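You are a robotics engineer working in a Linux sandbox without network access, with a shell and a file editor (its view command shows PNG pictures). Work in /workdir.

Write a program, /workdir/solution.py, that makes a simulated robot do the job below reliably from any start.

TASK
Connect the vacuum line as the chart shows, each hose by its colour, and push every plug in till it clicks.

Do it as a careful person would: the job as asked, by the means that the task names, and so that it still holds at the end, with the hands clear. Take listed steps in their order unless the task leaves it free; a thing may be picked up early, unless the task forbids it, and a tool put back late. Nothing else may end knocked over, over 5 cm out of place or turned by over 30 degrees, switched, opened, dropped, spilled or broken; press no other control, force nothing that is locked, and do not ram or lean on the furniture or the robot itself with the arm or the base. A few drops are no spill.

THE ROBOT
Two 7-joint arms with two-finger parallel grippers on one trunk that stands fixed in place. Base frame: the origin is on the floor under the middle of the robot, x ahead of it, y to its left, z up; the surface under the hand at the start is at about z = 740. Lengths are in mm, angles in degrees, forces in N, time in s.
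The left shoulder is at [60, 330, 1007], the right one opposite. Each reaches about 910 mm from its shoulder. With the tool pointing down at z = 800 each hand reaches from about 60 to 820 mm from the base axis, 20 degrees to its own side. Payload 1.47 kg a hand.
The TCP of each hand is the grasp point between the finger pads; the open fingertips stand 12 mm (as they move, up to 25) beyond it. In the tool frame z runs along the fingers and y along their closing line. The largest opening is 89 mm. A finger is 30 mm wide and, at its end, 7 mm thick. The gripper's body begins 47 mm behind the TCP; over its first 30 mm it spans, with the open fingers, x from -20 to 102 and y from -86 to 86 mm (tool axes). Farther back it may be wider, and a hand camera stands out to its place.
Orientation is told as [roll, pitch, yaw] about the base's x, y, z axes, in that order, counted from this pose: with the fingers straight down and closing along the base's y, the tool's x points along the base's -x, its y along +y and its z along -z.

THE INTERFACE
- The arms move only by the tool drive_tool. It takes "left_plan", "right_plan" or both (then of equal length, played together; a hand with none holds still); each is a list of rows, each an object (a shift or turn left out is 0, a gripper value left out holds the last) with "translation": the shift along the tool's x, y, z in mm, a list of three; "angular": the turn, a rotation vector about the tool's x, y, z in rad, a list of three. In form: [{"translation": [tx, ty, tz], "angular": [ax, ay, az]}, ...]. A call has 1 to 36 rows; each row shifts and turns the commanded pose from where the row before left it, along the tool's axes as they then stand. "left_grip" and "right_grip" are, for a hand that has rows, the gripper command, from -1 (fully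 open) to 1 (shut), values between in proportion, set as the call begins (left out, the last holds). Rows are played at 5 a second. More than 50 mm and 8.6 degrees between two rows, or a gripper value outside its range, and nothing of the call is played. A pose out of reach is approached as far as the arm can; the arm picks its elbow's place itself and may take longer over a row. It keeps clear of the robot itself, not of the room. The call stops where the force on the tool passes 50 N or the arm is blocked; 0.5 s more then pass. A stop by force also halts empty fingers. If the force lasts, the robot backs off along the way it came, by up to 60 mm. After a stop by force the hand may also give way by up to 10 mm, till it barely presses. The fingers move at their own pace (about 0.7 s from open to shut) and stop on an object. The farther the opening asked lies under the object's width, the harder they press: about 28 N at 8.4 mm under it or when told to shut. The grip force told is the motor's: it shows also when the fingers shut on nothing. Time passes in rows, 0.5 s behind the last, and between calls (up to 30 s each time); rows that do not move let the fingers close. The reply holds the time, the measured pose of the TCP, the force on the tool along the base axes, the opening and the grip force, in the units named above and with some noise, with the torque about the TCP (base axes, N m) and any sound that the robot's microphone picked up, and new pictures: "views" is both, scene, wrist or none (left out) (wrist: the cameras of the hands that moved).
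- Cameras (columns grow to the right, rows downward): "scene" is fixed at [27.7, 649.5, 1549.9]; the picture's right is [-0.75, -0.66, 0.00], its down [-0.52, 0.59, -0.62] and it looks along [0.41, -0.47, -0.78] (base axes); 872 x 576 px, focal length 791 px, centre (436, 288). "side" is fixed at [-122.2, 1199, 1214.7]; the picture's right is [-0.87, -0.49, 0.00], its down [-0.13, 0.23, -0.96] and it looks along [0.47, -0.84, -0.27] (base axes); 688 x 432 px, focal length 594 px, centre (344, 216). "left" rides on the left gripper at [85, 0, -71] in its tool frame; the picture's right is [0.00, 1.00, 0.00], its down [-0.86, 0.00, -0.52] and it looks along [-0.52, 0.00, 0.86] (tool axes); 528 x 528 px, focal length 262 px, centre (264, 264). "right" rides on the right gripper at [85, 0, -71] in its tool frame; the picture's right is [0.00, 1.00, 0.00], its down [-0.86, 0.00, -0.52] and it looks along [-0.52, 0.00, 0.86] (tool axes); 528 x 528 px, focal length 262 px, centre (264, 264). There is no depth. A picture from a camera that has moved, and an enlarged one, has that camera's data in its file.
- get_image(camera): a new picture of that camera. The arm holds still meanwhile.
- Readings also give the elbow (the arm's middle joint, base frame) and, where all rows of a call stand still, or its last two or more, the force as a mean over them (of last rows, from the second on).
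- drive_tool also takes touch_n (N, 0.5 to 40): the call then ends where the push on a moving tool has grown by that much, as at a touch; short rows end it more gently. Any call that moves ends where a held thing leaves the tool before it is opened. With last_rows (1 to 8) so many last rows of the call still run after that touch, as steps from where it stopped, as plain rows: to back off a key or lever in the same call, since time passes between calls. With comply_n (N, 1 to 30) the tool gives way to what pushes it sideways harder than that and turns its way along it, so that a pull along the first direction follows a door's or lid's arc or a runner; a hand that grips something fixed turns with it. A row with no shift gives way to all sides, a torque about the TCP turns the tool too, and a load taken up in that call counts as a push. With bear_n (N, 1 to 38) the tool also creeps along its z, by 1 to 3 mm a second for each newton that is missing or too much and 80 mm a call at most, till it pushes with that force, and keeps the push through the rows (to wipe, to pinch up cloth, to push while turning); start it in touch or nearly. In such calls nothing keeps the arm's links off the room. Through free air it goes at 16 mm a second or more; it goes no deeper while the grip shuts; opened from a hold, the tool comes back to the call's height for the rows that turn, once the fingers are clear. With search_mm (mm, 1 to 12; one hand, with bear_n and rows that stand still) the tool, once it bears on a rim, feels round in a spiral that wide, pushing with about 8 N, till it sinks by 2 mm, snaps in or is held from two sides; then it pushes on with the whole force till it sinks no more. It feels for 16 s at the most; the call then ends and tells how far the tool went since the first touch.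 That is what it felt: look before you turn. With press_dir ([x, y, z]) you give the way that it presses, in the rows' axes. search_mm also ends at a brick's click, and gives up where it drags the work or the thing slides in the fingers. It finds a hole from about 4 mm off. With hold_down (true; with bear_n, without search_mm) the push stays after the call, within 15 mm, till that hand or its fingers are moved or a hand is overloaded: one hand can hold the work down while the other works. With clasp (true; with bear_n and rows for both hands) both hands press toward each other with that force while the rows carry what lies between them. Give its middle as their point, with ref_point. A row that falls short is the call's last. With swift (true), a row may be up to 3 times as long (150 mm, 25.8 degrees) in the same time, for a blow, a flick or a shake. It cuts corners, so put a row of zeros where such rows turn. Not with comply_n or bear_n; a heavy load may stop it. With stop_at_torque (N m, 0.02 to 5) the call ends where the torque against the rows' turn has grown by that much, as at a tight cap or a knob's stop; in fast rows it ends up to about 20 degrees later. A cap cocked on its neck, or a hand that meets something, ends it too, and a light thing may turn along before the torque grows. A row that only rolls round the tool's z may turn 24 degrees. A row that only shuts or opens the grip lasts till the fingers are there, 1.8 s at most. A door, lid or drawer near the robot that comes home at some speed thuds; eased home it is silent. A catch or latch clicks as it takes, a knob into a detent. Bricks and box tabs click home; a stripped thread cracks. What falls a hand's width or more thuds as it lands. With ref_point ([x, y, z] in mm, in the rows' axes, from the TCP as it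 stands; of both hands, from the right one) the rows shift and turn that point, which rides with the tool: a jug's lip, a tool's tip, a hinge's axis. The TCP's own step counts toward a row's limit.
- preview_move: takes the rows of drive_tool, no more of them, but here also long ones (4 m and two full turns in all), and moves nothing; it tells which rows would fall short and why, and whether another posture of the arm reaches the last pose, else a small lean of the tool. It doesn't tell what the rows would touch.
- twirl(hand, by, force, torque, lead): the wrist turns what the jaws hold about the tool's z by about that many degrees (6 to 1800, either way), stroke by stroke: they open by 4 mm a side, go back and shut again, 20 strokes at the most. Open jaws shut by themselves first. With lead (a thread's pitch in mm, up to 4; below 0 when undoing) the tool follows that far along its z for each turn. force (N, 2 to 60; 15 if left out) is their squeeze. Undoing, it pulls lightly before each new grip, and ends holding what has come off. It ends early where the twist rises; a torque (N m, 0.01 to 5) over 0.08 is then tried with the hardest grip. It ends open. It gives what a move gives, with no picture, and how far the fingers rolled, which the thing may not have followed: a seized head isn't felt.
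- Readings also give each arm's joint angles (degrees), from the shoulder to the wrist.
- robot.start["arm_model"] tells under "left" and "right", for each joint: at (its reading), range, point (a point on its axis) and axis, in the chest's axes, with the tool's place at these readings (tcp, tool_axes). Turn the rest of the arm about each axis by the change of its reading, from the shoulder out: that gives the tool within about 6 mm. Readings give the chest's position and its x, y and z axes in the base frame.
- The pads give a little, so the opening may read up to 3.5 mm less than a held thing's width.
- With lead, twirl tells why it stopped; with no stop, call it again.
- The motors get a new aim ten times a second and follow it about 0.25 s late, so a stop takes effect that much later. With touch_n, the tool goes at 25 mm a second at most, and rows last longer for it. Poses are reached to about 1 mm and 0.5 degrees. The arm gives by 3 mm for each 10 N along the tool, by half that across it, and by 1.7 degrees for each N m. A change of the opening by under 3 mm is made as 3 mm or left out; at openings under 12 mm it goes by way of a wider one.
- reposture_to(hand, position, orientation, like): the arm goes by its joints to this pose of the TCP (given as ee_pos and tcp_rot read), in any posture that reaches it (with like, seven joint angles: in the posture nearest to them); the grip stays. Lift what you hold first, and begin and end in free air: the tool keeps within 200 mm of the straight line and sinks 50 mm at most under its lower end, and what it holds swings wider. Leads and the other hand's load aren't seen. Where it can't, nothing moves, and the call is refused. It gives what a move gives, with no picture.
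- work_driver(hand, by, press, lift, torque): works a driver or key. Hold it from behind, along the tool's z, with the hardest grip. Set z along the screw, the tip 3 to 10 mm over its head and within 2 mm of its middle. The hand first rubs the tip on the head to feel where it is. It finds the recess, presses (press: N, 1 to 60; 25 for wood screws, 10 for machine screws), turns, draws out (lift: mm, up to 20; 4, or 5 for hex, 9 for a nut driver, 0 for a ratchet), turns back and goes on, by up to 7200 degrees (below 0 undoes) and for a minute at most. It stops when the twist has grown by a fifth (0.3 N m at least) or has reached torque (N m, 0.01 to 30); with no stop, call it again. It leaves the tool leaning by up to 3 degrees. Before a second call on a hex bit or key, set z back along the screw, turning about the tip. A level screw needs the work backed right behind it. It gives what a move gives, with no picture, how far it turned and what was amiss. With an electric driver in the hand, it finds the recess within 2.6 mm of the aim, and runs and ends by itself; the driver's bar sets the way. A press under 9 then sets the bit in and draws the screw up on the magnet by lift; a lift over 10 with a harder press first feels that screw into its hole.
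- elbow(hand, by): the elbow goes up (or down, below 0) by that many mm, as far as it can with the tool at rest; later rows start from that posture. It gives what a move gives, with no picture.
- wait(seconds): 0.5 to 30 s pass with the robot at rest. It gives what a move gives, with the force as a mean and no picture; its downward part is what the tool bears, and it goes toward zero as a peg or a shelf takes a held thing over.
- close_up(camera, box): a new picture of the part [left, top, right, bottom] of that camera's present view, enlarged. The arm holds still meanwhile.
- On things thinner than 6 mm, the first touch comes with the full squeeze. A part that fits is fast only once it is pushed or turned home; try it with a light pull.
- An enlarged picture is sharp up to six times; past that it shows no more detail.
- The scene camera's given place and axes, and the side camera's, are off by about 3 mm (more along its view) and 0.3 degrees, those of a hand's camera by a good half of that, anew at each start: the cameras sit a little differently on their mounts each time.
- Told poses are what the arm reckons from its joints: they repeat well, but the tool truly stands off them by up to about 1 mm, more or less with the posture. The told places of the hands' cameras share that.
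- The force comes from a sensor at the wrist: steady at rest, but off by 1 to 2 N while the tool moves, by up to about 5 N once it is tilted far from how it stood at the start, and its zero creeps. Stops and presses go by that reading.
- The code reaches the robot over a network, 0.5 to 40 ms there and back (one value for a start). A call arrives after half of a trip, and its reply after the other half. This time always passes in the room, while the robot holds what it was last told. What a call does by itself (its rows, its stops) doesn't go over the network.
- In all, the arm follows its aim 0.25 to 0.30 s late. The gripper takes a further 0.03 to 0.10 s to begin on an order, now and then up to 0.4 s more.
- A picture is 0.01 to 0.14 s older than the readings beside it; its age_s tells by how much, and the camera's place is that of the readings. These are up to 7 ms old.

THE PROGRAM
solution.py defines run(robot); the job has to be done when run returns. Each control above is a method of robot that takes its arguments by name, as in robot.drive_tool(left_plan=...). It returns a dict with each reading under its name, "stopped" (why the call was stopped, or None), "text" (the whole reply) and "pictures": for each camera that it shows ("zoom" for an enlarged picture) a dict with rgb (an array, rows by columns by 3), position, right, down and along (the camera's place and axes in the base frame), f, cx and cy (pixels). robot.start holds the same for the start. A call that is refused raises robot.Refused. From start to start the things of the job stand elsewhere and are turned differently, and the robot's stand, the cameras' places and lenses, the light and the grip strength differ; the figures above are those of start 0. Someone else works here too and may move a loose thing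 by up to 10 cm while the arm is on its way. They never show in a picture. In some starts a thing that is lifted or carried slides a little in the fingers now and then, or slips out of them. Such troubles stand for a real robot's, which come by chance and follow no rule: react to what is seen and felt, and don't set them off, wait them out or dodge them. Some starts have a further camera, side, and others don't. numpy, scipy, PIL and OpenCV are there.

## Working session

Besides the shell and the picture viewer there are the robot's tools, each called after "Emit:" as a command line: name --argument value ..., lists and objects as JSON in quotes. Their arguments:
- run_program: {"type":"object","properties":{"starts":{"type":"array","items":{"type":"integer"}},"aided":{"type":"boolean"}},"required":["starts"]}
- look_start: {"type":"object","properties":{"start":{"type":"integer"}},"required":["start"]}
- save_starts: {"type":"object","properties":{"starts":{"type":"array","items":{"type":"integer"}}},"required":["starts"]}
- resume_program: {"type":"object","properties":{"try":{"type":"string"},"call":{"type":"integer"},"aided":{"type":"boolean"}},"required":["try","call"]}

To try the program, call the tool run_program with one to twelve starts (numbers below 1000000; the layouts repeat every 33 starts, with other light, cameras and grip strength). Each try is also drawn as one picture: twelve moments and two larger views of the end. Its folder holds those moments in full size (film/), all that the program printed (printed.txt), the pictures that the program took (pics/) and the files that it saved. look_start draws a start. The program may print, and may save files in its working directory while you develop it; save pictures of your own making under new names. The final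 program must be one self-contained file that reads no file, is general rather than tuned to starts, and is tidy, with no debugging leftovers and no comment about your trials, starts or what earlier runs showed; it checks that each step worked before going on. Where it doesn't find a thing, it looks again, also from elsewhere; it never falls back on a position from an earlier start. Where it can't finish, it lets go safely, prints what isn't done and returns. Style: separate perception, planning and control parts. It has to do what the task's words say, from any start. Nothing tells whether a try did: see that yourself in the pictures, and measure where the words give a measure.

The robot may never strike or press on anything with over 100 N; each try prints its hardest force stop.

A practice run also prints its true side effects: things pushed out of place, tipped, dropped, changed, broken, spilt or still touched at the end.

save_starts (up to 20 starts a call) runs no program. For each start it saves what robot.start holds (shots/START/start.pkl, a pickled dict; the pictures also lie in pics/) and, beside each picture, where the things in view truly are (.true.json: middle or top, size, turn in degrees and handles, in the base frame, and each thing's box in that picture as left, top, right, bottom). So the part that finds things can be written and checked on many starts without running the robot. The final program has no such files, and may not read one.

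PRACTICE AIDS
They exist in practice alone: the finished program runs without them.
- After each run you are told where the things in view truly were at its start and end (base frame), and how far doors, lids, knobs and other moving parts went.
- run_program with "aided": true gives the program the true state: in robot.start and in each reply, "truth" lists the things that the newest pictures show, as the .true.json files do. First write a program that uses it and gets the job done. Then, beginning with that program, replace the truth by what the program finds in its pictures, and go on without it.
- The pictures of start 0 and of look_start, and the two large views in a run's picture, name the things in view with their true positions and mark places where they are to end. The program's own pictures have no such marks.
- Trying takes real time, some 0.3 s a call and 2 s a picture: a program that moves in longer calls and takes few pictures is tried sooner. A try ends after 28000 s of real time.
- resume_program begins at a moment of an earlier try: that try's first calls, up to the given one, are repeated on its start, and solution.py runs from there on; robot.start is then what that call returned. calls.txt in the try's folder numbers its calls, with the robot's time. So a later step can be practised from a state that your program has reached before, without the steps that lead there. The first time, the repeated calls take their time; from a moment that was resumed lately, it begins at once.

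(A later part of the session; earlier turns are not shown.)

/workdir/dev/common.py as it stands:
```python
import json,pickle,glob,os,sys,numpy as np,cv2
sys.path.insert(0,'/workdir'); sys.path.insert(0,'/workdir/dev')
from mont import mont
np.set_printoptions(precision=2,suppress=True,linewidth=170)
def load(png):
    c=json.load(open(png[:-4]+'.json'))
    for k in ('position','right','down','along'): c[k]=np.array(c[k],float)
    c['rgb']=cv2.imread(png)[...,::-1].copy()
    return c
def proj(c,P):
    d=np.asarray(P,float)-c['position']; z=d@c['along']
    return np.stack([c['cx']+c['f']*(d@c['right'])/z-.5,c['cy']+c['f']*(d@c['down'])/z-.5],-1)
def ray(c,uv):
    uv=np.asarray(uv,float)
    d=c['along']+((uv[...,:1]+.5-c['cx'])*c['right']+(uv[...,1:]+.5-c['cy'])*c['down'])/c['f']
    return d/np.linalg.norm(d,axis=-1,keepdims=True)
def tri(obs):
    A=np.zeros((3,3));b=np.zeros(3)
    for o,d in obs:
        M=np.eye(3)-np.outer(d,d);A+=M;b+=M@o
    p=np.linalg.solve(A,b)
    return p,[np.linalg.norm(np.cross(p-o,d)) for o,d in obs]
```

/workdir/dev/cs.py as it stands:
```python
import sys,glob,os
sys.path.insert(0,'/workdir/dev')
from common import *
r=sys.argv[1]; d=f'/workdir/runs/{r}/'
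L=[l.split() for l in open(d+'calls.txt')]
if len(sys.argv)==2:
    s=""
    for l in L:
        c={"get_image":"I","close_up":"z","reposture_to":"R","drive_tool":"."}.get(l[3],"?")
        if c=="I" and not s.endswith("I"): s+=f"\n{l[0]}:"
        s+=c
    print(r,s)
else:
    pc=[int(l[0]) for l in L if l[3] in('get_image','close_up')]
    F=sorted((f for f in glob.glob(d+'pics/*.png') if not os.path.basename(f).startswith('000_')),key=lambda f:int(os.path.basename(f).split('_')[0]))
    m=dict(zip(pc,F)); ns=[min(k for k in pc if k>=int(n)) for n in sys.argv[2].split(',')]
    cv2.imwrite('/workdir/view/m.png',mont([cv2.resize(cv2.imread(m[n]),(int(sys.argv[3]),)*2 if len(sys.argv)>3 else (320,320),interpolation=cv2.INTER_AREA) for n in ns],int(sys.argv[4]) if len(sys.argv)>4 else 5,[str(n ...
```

Emit:
run_program --starts '[350378,36478,362269,809215,231378,650391,107745,840454,82009,171372,342481,936681]' --aided false

```text
start 350378: the program ran to its end; ended at 723 s after 466 calls; force stops 0; side effects: none; picture: runs/032_start350378/film.png
truly, at the start (base frame, mm): black hose middle [325.0, 377.0, 749.0]; black hose plug middle [429.0, 459.0, 753.0], turned -78.0 degrees; black hose plug middle [454.0, 346.0, 753.0], turned -77.0 degrees; white hose middle [375.0, 252.0, 749.0]; white hose plug middle [504.0, 285.0, 753.0], turned -102.0 degrees; white hose plug middle [480.0, 171.0, 753.0], turned -102.0 degrees; red hose middle [365.0, 14.0, 752.0]; red hose plug middle [474.0, 99.0, 753.0], turned -76.0 degrees; red hose plug middle [487.0, -16.0, 753.0], turned -76.0 degrees; green hose middle [385.0, -104.0, 751.0]; green hose plug middle [501.0, -74.0, 754.0], turned -107.0 degrees; green hose plug middle [502.0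, -181.0, 753.0], turned -102.0 degrees; blue hose middle [335.0, -150.0, 751.0]; blue hose plug middle [466.0, -147.0, 753.0], turned -114.0 degrees; blue hose plug middle [424.0, -244.0, 753.0], turned -111.0 degrees
truly, at the end (base frame, mm): black hose middle [450.0, 364.0, 766.0]; black hose plug middle [564.0, 427.0, 784.0], turned -86.0 degrees; black hose plug middle [571.0, 315.0, 785.0], turned -86.0 degrees; white hose middle [471.0, 156.0, 768.0]; white hose plug middle [574.0, 269.0, 785.0], turned -86.0 degrees; white hose plug middle [588.0, 57.0, 785.0], turned -87.0 degrees; red hose middle [478.0, 56.0, 766.0]; red hose plug middle [581.0, 167.0, 785.0], turned -86.0 degrees; red hose plug middle [594.0, -35.0, 785.0], turned -86.0 degrees; green hose middle [487.0, -97.0, 764.0]; green hose plug middle [591.0, 11.0, 784.0], turned -86.0 degrees; green hose plug middle [605.0, -191.0, 785.0], turned -87.0 degrees; blue hose middle [499.0, -208.0, 771.0]; blue hose plug middle [597.0, -81.0, 785.0], turned -86.0 degrees; blue hose plug middle [613.0, -321.0, 785.0], turned -87.0 degrees

start 36478: the program ran to its end; ended at 607 s after 366 calls; force stops 0; side effects: none; picture: runs/032_start36478/film.png
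truly, at the start (base frame, mm): black hose middle [361.0, 300.0, 752.0]; black hose plug middle [477.0, 241.0, 755.0], turned -142.0 degrees; black hose plug middle [402.0, 180.0, 756.0], turned -134.0 degrees; white hose middle [391.0, 140.0, 751.0]; white hose plug middle [512.0, 194.0, 755.0], turned -93.0 degrees; white hose plug middle [508.0, 77.0, 755.0], turned -93.0 degrees; red hose middle [371.0, -19.0, 753.0]; red hose plug middle [495.0, 24.0, 755.0], turned -98.0 degrees; red hose plug middle [483.0, -90.0, 755.0], turned -97.0 degrees; green hose middle [368.0, -62.0, 751.0]; green hose plug middle [496.0, -25.0, 755.0], turned -99.0 degrees; green hose plug middle [476.0, -139.0, 755.0], turned -100.0 degrees; blue hose middle [340.0, -208.0, 751.0]; blue hose plug middle [469.0, -237.0, 755.0], turned -129.0 degrees; blue hose plug middle [397.0, -328.0, 755.0], turned -129.0 degrees
truly, at the end (base frame, mm): black hose middle [479.0, 299.0, 770.0]; black hose plug middle [604.0, 335.0, 787.0], turned -99.0 degrees; black hose plug middle [587.0, 224.0, 787.0], turned -101.0 degrees; white hose middle [455.0, 90.0, 772.0]; white hose plug middle [580.0, 178.0, 787.0], turned -98.0 degrees; white hose plug middle [548.0, -32.0, 787.0], turned -99.0 degrees; red hose middle [439.0, -6.0, 770.0]; red hose plug middle [565.0, 78.0, 787.0], turned -98.0 degrees; red hose plug middle [534.0, -123.0, 787.0], turned -99.0 degrees; green hose middle [416.0, -161.0, 768.0]; green hose plug middle [541.0, -77.0, 787.0], turned -99.0 degrees; green hose plug middle [510.0, -278.0, 787.0], turned -99.0 degrees; blue hose middle [405.0, -272.0, 768.0]; blue hose plug middle [527.0, -168.0, 787.0], turned -99.0 degrees; blue hose plug middle [490.0, -406.0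, 787.0], turned -99.0 degrees

start 362269: the program ran to its end; ended at 547 s after 344 calls; force stops 0; side effects: none; picture: runs/032_start362269/film.png
truly, at the start (base frame, mm): black hose middle [398.0, 123.0, 746.0]; black hose plug middle [479.0, 226.0, 743.0], turned -65.0 degrees; black hose plug middle [535.0, 115.0, 743.0], turned -70.0 degrees; white hose middle [330.0, 115.0, 738.0]; white hose plug middle [446.0, 181.0, 743.0], turned -86.0 degrees; white hose plug middle [452.0, 67.0, 743.0], turned -85.0 degrees; red hose middle [354.0, -33.0, 738.0]; red hose plug middle [474.0, 24.0, 743.0], turned -91.0 degrees; red hose plug middle [473.0, -93.0, 743.0], turned -91.0 degrees; green hose middle [340.0, -167.0, 740.0]; green hose plug middle [469.0, -122.0, 743.0], turned -94.0 degrees; green hose plug middle [449.0, -236.0, 743.0], turned -95.0 degrees; blue hose middle [390.0, -185.0, 738.0]; blue hose plug middle [521.0, -208.0, 743.0], turned -124.0 degrees; blue hose plug middle [453.0, -301.0, 743.0], turned -127.0 degrees
truly, at the end (base frame, mm): black hose middle [488.0, 280.0, 756.0]; black hose plug middle [608.0, 327.0, 774.0], turned -94.0 degrees; black hose plug middle [601.0, 216.0, 774.0], turned -94.0 degrees; white hose middle [481.0, 71.0, 759.0]; white hose plug middle [598.0, 169.0, 774.0], turned -93.0 degrees; white hose plug middle [584.0, -43.0, 774.0], turned -94.0 degrees; red hose middle [474.0, -26.0, 754.0]; red hose plug middle [591.0, 68.0, 774.0], turned -93.0 degrees; red hose plug middle [578.0, -135.0, 774.0], turned -94.0 degrees; green hose middle [463.0, -182.0, 758.0]; green hose plug middle [581.0, -89.0, 774.0], turned -94.0 degrees; green hose plug middle [567.0, -291.0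, 774.0], turned -94.0 degrees; blue hose middle [462.0, -294.0, 757.0]; blue hose plug middle [575.0, -181.0, 774.0], turned -94.0 degrees; blue hose plug middle [559.0, -421.0, 774.0], turned -94.0 degrees

start 809215: the program ran to its end; ended at 646 s after 414 calls; force stops 0; side effects: none; picture: runs/032_start809215/film.png
truly, at the start (base frame, mm): black hose middle [248.0, 244.0, 745.0]; black hose plug middle [333.0, 340.0, 748.0], turned -69.0 degrees; black hose plug middle [383.0, 239.0, 748.0], turned -69.0 degrees; white hose middle [357.0, 213.0, 743.0]; white hose plug middle [479.0, 266.0, 748.0], turned -92.0 degrees; white hose plug middle [474.0, 150.0, 748.0], turned -92.0 degrees; red hose middle [379.0, -122.0, 744.0]; red hose plug middle [395.0, 1.0, 748.0], turned -37.0 degrees; red hose plug middle [491.0, -45.0, 748.0], turned -31.0 degrees; green hose middle [386.0, -129.0, 747.0]; green hose plug middle [517.0, -136.0, 748.0], turned -119.0 degrees; green hose plug middle [465.0, -238.0, 748.0], turned -120.0 degrees; blue hose middle [432.0, -235.0, 747.0]; blue hose plug middle [558.0, -192.0, 748.0], turned -97.0 degrees; blue hose plug middle [543.0, -306.0, 748.0], turned -96.0 degrees
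truly, at the end (base frame, mm): black hose middle [393.0, 295.0, 760.0]; black hose plug middle [503.0, 365.0, 779.0], turned -83.0 degrees; black hose plug middle [517.0, 254.0, 779.0], turned -82.0 degrees; white hose middle [427.0, 89.0, 763.0]; white hose plug middle [523.0, 208.0, 779.0], turned -82.0 degrees; white hose plug middle [550.0, -3.0, 779.0], turned -84.0 degrees; red hose middle [439.0, -11.0, 759.0]; red hose plug middle [535.0, 106.0, 779.0], turned -82.0 degrees; red hose plug middle [561.0, -94.0, 779.0], turned -83.0 degrees; green hose middle [458.0, -164.0, 762.0]; green hose plug middle [555.0, -49.0, 779.0], turned -83.0 degrees; green hose plug middle [581.0, -250.0, 779.0], turned -83.0 degrees; blue hose middle [477.0, -273.0, 765.0]; blue hose plug middle [567.0, -140.0, 779.0], turned -82.0 degrees; blue hose plug middle [597.0, -379.0, 779.0], turned -83.0 degrees

start 231378: the program ran to its end; ended at 605 s after 369 calls; force stops 0; side effects: none; picture: runs/032_start231378/film.png
truly, at the start (base frame, mm): black hose middle [426.0, 201.0, 751.0]; black hose plug middle [491.0, 316.0, 756.0], turned -55.0 degrees; black hose plug middle [557.0, 221.0, 756.0], turned -55.0 degrees; white hose middle [480.0, 60.0, 753.0]; white hose plug middle [578.0, 147.0, 756.0], turned -74.0 degrees; white hose plug middle [612.0, 36.0, 756.0], turned -75.0 degrees; red hose middle [484.0, -6.0, 751.0]; red hose plug middle [569.0, 96.0, 756.0], turned -64.0 degrees; red hose plug middle [616.0, -11.0, 756.0], turned -66.0 degrees; green hose middle [523.0, -130.0, 751.0]; green hose plug middle [626.0, -53.0, 756.0], turned -79.0 degrees; green hose plug middle [650.0, -144.0, 756.0], turned -70.0 degrees;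 blue hose middle [558.0, -277.0, 751.0]; blue hose plug middle [666.0, -227.0, 756.0], turned -96.0 degrees; blue hose plug middle [688.0, -325.0, 756.0], turned -89.0 degrees
truly, at the end (base frame, mm): black hose middle [480.0, 356.0, 768.0]; black hose plug middle [582.0, 437.0, 787.0], turned -76.0 degrees; black hose plug middle [608.0, 329.0, 787.0], turned -76.0 degrees; white hose middle [537.0, 154.0, 772.0]; white hose plug middle [619.0, 284.0, 787.0], turned -76.0 degrees; white hose plug middle [670.0, 77.0, 787.0], turned -76.0 degrees; red hose middle [560.0, 61.0, 767.0]; red hose plug middle [643.0, 185.0, 787.0], turned -76.0 degrees; red hose plug middle [692.0, -12.0, 787.0], turned -77.0 degrees; green hose middle [597.0, -93.0, 770.0]; green hose plug middle [681.0, 32.0, 787.0], turned -76.0 degrees; green hose plug middle [729.0, -165.0, 787.0], turned -76.0 degrees; blue hose middle [628.0, -199.0, 773.0]; blue hose plug middle [703.0, -57.0, 787.0], turned -76.0 degrees; blue hose plug middle [760.0, -291.0, 787.0], turned -77.0 degrees

start 650391: the program ran to its end; ended at 598 s after 354 calls; force stops 0; side effects: none; picture: runs/032_start650391/film.png
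truly, at the start (base frame, mm): black hose middle [450.0, 252.0, 745.0]; black hose plug middle [574.0, 295.0, 749.0], turned -97.0 degrees; black hose plug middle [562.0, 177.0, 750.0], turned -100.0 degrees; white hose middle [552.0, 200.0, 745.0]; white hose plug middle [679.0, 238.0, 749.0], turned -100.0 degrees; white hose plug middle [660.0, 123.0, 749.0], turned -100.0 degrees; red hose middle [449.0, -139.0, 747.0]; red hose plug middle [556.0, -48.0, 750.0], turned -73.0 degrees; red hose plug middle [576.0, -188.0, 749.0], turned -85.0 degrees; green hose middle [466.0, -11.0, 745.0]; green hose plug middle [596.0, -18.0, 749.0], turned -119.0 degrees; green hose plug middle [542.0, -124.0, 749.0], turned -122.0 degrees; blue hose middle [383.0, -229.0, 747.0]; blue hose plug middle [503.0, -174.0, 749.0], turned -90.0 degrees; blue hose plug middle [502.0, -282.0, 749.0], turned -88.0 degrees
truly, at the end (base frame, mm): black hose middle [615.0, 311.0, 761.0]; black hose plug middle [738.0, 354.0, 780.0], turned -97.0 degrees; black hose plug middle [726.0, 242.0, 780.0], turned -96.0 degrees; white hose middle [600.0, 103.0, 761.0]; white hose plug middle [720.0, 196.0, 780.0], turned -96.0 degrees; white hose plug middle [696.0, -15.0, 780.0], turned -97.0 degrees; red hose middle [587.0, 7.0, 762.0]; red hose plug middle [709.0, 95.0, 780.0], turned -96.0 degrees; red hose plug middle [686.0, -107.0, 781.0], turned -96.0 degrees; green hose middle [569.0, -149.0, 765.0]; green hose plug middle [691.0, -61.0, 780.0], turned -96.0 degrees; green hose plug middle [668.0, -262.0, 780.0], turned -97.0 degrees; blue hose middle [563.0, -260.0, 762.0]; blue hose plug middle [681.0, -152.0, 780.0], turned -96.0 degrees; blue hose plug middle [654.0,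 -392.0, 780.0], turned -97.0 degrees

start 107745: the program ran to its end; ended at 609 s after 377 calls; force stops 0; side effects: none; picture: runs/032_start107745/film.png
truly, at the start (base frame, mm): black hose middle [317.0, 411.0, 746.0]; black hose plug middle [418.0, 497.0, 750.0], turned -76.0 degrees; black hose plug middle [447.0, 384.0, 750.0], turned -76.0 degrees; white hose middle [340.0, 257.0, 746.0]; white hose plug middle [458.0, 317.0, 750.0], turned -89.0 degrees; white hose plug middle [460.0, 201.0, 750.0], turned -89.0 degrees; red hose middle [347.0, -8.0, 748.0]; red hose plug middle [473.0, 27.0, 750.0], turned -99.0 degrees; red hose plug middle [456.0, -85.0, 750.0], turned -100.0 degrees; green hose middle [260.0, 23.0, 746.0]; green hose plug middle [373.0, 92.0, 750.0], turned -84.0 degrees; green hose plug middle [385.0, -23.0, 750.0], turned -85.0 degrees; blue hose middle [310.0, -282.0, 746.0]; blue hose plug middle [401.0, -186.0, 750.0], turned -70.0 degrees; blue hose plug middle [441.0, -295.0, 750.0], turned -70.0 degrees
truly, at the end (base frame, mm): black hose middle [382.0, 405.0, 763.0]; black hose plug middle [498.0, 464.0, 782.0], turned -88.0 degrees; black hose plug middle [501.0, 352.0, 782.0], turned -88.0 degrees; white hose middle [396.0, 197.0, 763.0]; white hose plug middle [502.0, 306.0, 782.0], turned -88.0 degrees; white hose plug middle [508.0, 93.0, 782.0], turned -89.0 degrees; red hose middle [396.0, 99.0, 766.0]; red hose plug middle [505.0, 204.0, 782.0], turned -88.0 degrees; red hose plug middle [511.0, 1.0, 782.0], turned -89.0 degrees; green hose middle [401.0, -57.0, 763.0]; green hose plug middle [509.0, 47.0, 782.0], turned -88.0 degrees; green hose plug middle [515.0, -156.0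, 782.0], turned -88.0 degrees; blue hose middle [411.0, -168.0, 762.0]; blue hose plug middle [512.0, -45.0, 782.0], turned -88.0 degrees; blue hose plug middle [519.0, -285.0, 782.0], turned -89.0 degrees

start 840454: the program ran to its end; ended at 794 s after 485 calls; force stops 0; side effects: none; picture: runs/032_start840454/film.png
truly, at the start (base frame, mm): black hose middle [347.0, 337.0, 737.0]; black hose plug middle [478.0, 358.0, 742.0], turned -107.0 degrees; black hose plug middle [445.0, 247.0, 742.0], turned -107.0 degrees; white hose middle [344.0, 259.0, 739.0]; white hose plug middle [468.0, 307.0, 742.0], turned -95.0 degrees; white hose plug middle [458.0, 192.0, 742.0], turned -95.0 degrees; red hose middle [358.0, 7.0, 739.0]; red hose plug middle [488.0, 26.0, 742.0], turned -107.0 degrees; red hose plug middle [458.0, -73.0, 742.0], turned -102.0 degrees; green hose middle [361.0, 35.0, 737.0]; green hose plug middle [470.0, 94.0, 742.0], turned -93.0 degrees; green hose plug middle [490.0, -23.0, 742.0], turned -93.0 degrees; blue hose middle [375.0, -212.0, 737.0]; blue hose plug middle [493.0, -152.0, 742.0], turned -89.0 degrees; blue hose plug middle [495.0, -268.0, 742.0], turned -89.0 degrees; hose chart middle [791.0, 100.0, 866.0], turned -83.0 degrees
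truly, at the end (base frame, mm): black hose middle [381.0, 402.0, 754.0]; black hose plug middle [492.0, 469.0, 773.0], turned -85.0 degrees; black hose plug middle [503.0, 358.0, 773.0], turned -85.0 degrees; white hose middle [406.0, 196.0, 757.0]; white hose plug middle [507.0, 312.0, 773.0], turned -84.0 degrees; white hose plug middle [526.0, 100.0, 773.0], turned -85.0 degrees; red hose middle [415.0, 99.0, 753.0]; red hose plug middle [516.0, 210.0, 773.0], turned -85.0 degrees; red hose plug middle [535.0, 8.0, 773.0], turned -85.0 degrees; green hose middle [429.0, -52.0, 756.0]; green hose plug middle [531.0, 54.0, 773.0], turned -84.0 degrees; green hose plug middle [549.0, -148.0, 773.0], turned -86.0 degrees; blue hose middle [444.0, -167.0, 760.0]; blue hose plug middle [539.0, -37.0, 773.0], turned -85.0 degrees; blue hose plug middle [561.0, -277.0, 773.0], turned -85.0 degrees

start 82009: the program ran to its end; ended at 532 s after 344 calls; force stops 0; side effects: none; picture: runs/032_start82009/film.png
truly, at the start (base frame, mm): black hose middle [257.0, 321.0, 739.0]; black hose plug middle [304.0, 445.0, 743.0], turned -47.0 degrees; black hose plug middle [384.0, 361.0, 743.0], turned -47.0 degrees; white hose middle [329.0, 215.0, 739.0]; white hose plug middle [433.0, 295.0, 743.0], turned -78.0 degrees; white hose plug middle [458.0, 182.0, 743.0], turned -80.0 degrees; red hose middle [317.0, 83.0, 739.0]; red hose plug middle [441.0, 134.0, 743.0], turned -92.0 degrees; red hose plug middle [431.0, 18.0, 743.0], turned -95.0 degrees; green hose middle [322.0, -84.0, 741.0]; green hose plug middle [450.0, -50.0, 743.0], turned -102.0 degrees; green hose plug middle [427.0, -171.0, 744.0], turned -105.0 degrees; blue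 hose middle [391.0, -192.0, 739.0]; blue hose plug middle [507.0, -131.0, 743.0], turned -90.0 degrees; blue hose plug middle [512.0, -247.0, 743.0], turned -88.0 degrees
truly, at the end (base frame, mm): black hose middle [372.0, 383.0, 756.0]; black hose plug middle [485.0, 447.0, 775.0], turned -85.0 degrees; black hose plug middle [494.0, 335.0, 774.0], turned -85.0 degrees; white hose middle [395.0, 174.0, 758.0]; white hose plug middle [497.0, 289.0, 774.0], turned -85.0 degrees; white hose plug middle [514.0, 77.0, 774.0], turned -86.0 degrees; red hose middle [403.0, 78.0, 755.0]; red hose plug middle [505.0, 187.0, 774.0], turned -85.0 degrees; red hose plug middle [521.0, -15.0, 774.0], turned -86.0 degrees; green hose middle [414.0, -79.0, 759.0]; green hose plug middle [517.0, 31.0, 774.0], turned -85.0 degrees; green hose plug middle [533.0, -171.0, 774.0], turned -86.0 degrees; blue hose middle [429.0, -189.0, 756.0]; blue hose plug middle [525.0, -61.0, 774.0], turned -85.0 degrees; blue hose plug middle [543.0, -301.0, 774.0], turned -86.0 degrees

start 171372: the program ran to its end; ended at 607 s after 371 calls; force stops 0; side effects: none; picture: runs/032_start171372/film.png
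truly, at the start (base frame, mm): black hose middle [391.0, 245.0, 740.0]; black hose plug middle [483.0, 340.0, 744.0], turned -70.0 degrees; black hose plug middle [523.0, 232.0, 744.0], turned -70.0 degrees; white hose middle [431.0, 0.0, 740.0]; white hose plug middle [544.0, 69.0, 744.0], turned -84.0 degrees; white hose plug middle [556.0, -46.0, 744.0], turned -84.0 degrees; red hose middle [524.0, -3.0, 743.0]; red hose plug middle [660.0, 21.0, 744.0], turned -111.0 degrees; red hose plug middle [618.0, -88.0, 744.0], turned -111.0 degrees; green hose middle [532.0, -217.0, 740.0]; green hose plug middle [644.0, -153.0, 744.0], turned -88.0 degrees; green hose plug middle [657.0, -269.0, 744.0], turned -88.0 degrees; blue hose middle [498.0, -355.0, 742.0]; blue hose plug middle [564.0, -223.0, 745.0], turned -47.0 degrees; blue hose plug middle [632.0, -361.0, 744.0], turned -63.0 degrees
truly, at the end (base frame, mm): black hose middle [504.0, 260.0, 757.0]; black hose plug middle [608.0, 338.0, 776.0], turned -79.0 degrees; black hose plug middle [630.0, 228.0, 776.0], turned -79.0 degrees; white hose middle [553.0, 57.0, 756.0]; white hose plug middle [639.0, 183.0, 776.0], turned -78.0 degrees; white hose plug middle [681.0, -26.0, 776.0], turned -79.0 degrees; red hose middle [573.0, -46.0, 762.0]; red hose plug middle [659.0, 83.0, 776.0], turned -79.0 degrees; red hose plug middle [699.0, -116.0, 776.0], turned -79.0 degrees; green hose middle [602.0, -192.0, 756.0]; green hose plug middle [690.0, -71.0, 776.0], turned -78.0 degrees; green hose plug middle [730.0, -270.0, 776.0], turned -79.0 degrees; blue hose middle [628.0, -300.0, 760.0]; blue hose plug middle [709.0, -161.0, 776.0], turned -78.0 degrees; blue hose plug middle [756.0, -397.0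, 776.0], turned -79.0 degrees

start 342481: the program ran to its end; ended at 546 s after 347 calls; force stops 0; side effects: none; picture: runs/032_start342481/film.png
truly, at the start (base frame, mm): black hose middle [245.0, 376.0, 737.0]; black hose plug middle [358.0, 445.0, 742.0], turned -84.0 degrees; black hose plug middle [370.0, 330.0, 742.0], turned -84.0 degrees; white hose middle [268.0, 194.0, 737.0]; white hose plug middle [374.0, 274.0, 742.0], turned -79.0 degrees; white hose plug middle [396.0, 160.0, 742.0], turned -79.0 degrees; red hose middle [346.0, 43.0, 737.0]; red hose plug middle [459.0, 113.0, 742.0], turned -84.0 degrees; red hose plug middle [471.0, -2.0, 742.0], turned -84.0 degrees; green hose middle [265.0, -65.0, 738.0]; green hose plug middle [327.0, 50.0, 742.0], turned -55.0 degrees; green hose plug middle [397.0, -43.0, 742.0], turned -56.0 degrees; blue hose middle [248.0, -129.0, 740.0]; blue hose plug middle [374.0, -124.0, 742.0], turned -117.0 degrees; blue hose plug middle [336.0, -237.0, 742.0], turned -118.0 degrees
truly, at the end (base frame, mm): black hose middle [365.0, 379.0, 754.0]; black hose plug middle [478.0, 443.0, 773.0], turned -86.0 degrees; black hose plug middle [485.0, 332.0, 773.0], turned -86.0 degrees; white hose middle [385.0, 173.0, 757.0]; white hose plug middle [488.0, 285.0, 773.0], turned -86.0 degrees; white hose plug middle [501.0, 73.0, 773.0], turned -87.0 degrees; red hose middle [390.0, 75.0, 753.0]; red hose plug middle [494.0, 184.0, 773.0], turned -86.0 degrees; red hose plug middle [507.0, -19.0, 773.0], turned -87.0 degrees; green hose middle [399.0, -81.0, 757.0]; green hose plug middle [504.0, 27.0, 773.0], turned -86.0 degrees; green hose plug middle [517.0, -175.0,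 773.0], turned -87.0 degrees; blue hose middle [412.0, -192.0, 756.0]; blue hose plug middle [510.0, -65.0, 773.0], turned -86.0 degrees; blue hose plug middle [525.0, -305.0, 773.0], turned -87.0 degrees

start 936681: the program ran to its end; ended at 652 s after 406 calls; force stops 0; side effects: none; picture: runs/032_start936681/film.png
truly, at the start (base frame, mm): black hose middle [411.0, 134.0, 739.0]; black hose plug middle [504.0, 241.0, 741.0], turned -63.0 degrees; black hose plug middle [534.0, 125.0, 741.0], turned -65.0 degrees; white hose middle [401.0, 4.0, 737.0]; white hose plug middle [498.0, 91.0, 742.0], turned -80.0 degrees; white hose plug middle [538.0, -40.0, 741.0], turned -83.0 degrees; red hose middle [518.0, 6.0, 739.0]; red hose plug middle [646.0, 53.0, 741.0], turned -99.0 degrees; red hose plug middle [627.0, -61.0, 741.0], turned -99.0 degrees; green hose middle [545.0, -249.0, 738.0]; green hose plug middle [608.0, -132.0, 741.0], turned -54.0 degrees; green hose plug middle [676.0, -226.0, 741.0], turned -54.0 degrees; blue hose middle [486.0, -315.0, 736.0]; blue hose plug middle [571.0, -213.0, 741.0], turned -65.0 degrees; blue hose plug middle [618.0, -319.0, 741.0], turned -66.0 degrees
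truly, at the end (base frame, mm): black hose middle [504.0, 248.0, 761.0]; black hose plug middle [585.0, 363.0, 772.0], turned -76.0 degrees; black hose plug middle [611.0, 254.0, 772.0], turned -75.0 degrees; white hose middle [539.0, 88.0, 753.0]; white hose plug middle [622.0, 210.0, 772.0], turned -77.0 degrees; white hose plug middle [671.0, 3.0, 772.0], turned -77.0 degrees; red hose middle [562.0, -19.0, 756.0]; red hose plug middle [645.0, 110.0, 772.0], turned -76.0 degrees; red hose plug middle [693.0, -87.0, 772.0], turned -77.0 degrees; green hose middle [596.0, -166.0, 760.0]; green hose plug middle [682.0, -43.0, 772.0], turned -76.0 degrees; green hose plug middle [729.0, -240.0, 772.0], turned -77.0 degrees; blue hose middle [629.0, -273.0, 755.0]; blue hose plug middle [703.0, -132.0, 772.0], turned -76.0 degrees; blue hose plug middle [759.0, -366.0, 772.0], turned -77.0 degrees
```

```bash
cd /workdir; wc -c runs/032*/printed.txt | tail -13; python3 dev/cs.py 032_start840454; python3 dev/cs.py 032_start350378; python3 dev/cs.py 032_start936681
```

```text
0 runs/032_start107745/printed.txt
0 runs/032_start171372/printed.txt
0 runs/032_start231378/printed.txt
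0 runs/032_start342481/printed.txt
0 runs/032_start350378/printed.txt
0 runs/032_start362269/printed.txt
0 runs/032_start36478/printed.txt
0 runs/032_start650391/printed.txt
0 runs/032_start809215/printed.txt
0 runs/032_start82009/printed.txt
0 runs/032_start840454/printed.txt
0 runs/032_start936681/printed.txt
0 total
032_start840454 
1:IIRR
5:Izz
8:IzzRR
13:IzRR
17:IIR........R
29:IIRz....z....z............R
56:IIRz....z....z..............R
85:IIRz....z....z...............R
115:IIRRzRR...........RR
135:IIRRz....z....z................RR
168:IIRRz....z....z..............RR
199:IIRz....z....z.....z...z............R
236:IIRRzRRzRR...........RR
259:IIRz....z....z.............R
287:IIRRzzzzRRz.....z....z...............RR
326:IIRRz......RRz
340:IIRRzzzzRRzzzzRRzR...........RR
371:IIRRzzzzRRzzzzRRzRRzRR...........RR
406:IIRRz....z....z.............RR
436:IIRRz.....z....z.........z...z........RRzzzzzzzzzz
032_start350378 
1:IIRR
5:Izz
8:IzzRR
13:IzRR
17:IIR........R
29:IIRz....z....z............R
56:IIRz....z....z..............R
85:IIRz....z....z..............R
114:IIRz....z....z..............R
143:IIRRz....z....z.............RR
173:IIRz....z....z...............R
203:IIRRz....z....z................RR
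236:IIRRzRR...........RR
256:IIRRz.....z....z........z...z........RR
295:IIRRzRRzRR...........RR
318:IIRRzRRzRR...........RR
341:IIRRz.....z....z....z...z...........RR
379:IIRRzzzzRRzRRzRR.....RRz
403:IIRRzRRzRR...........RR
426:IIRRz....z....z..............RRzzzzzzzzzz
032_start936681 
1:IIRR
5:Izz
8:IzzRR
13:IzRR
17:IIR........RR
30:IIRz....z....z...............R
60:IIRz....z....z.........z...z........R
97:IIRz....z....z.............R
125:IIRRz....z....z............RR
154:IIRRz....z....z.............RR
184:IIRz....z....z............R
211:IIRRz....z....z..............RR
242:IIRRz....z....z.............RR
272:IIRRzzzzRRz...........Rz
296:IIRRzzzzRRz.....z....z........z...z.......R
339:IIRzR...........R
356:IIRz.....z....z............z...z........Rzzzzzzzzzz
```

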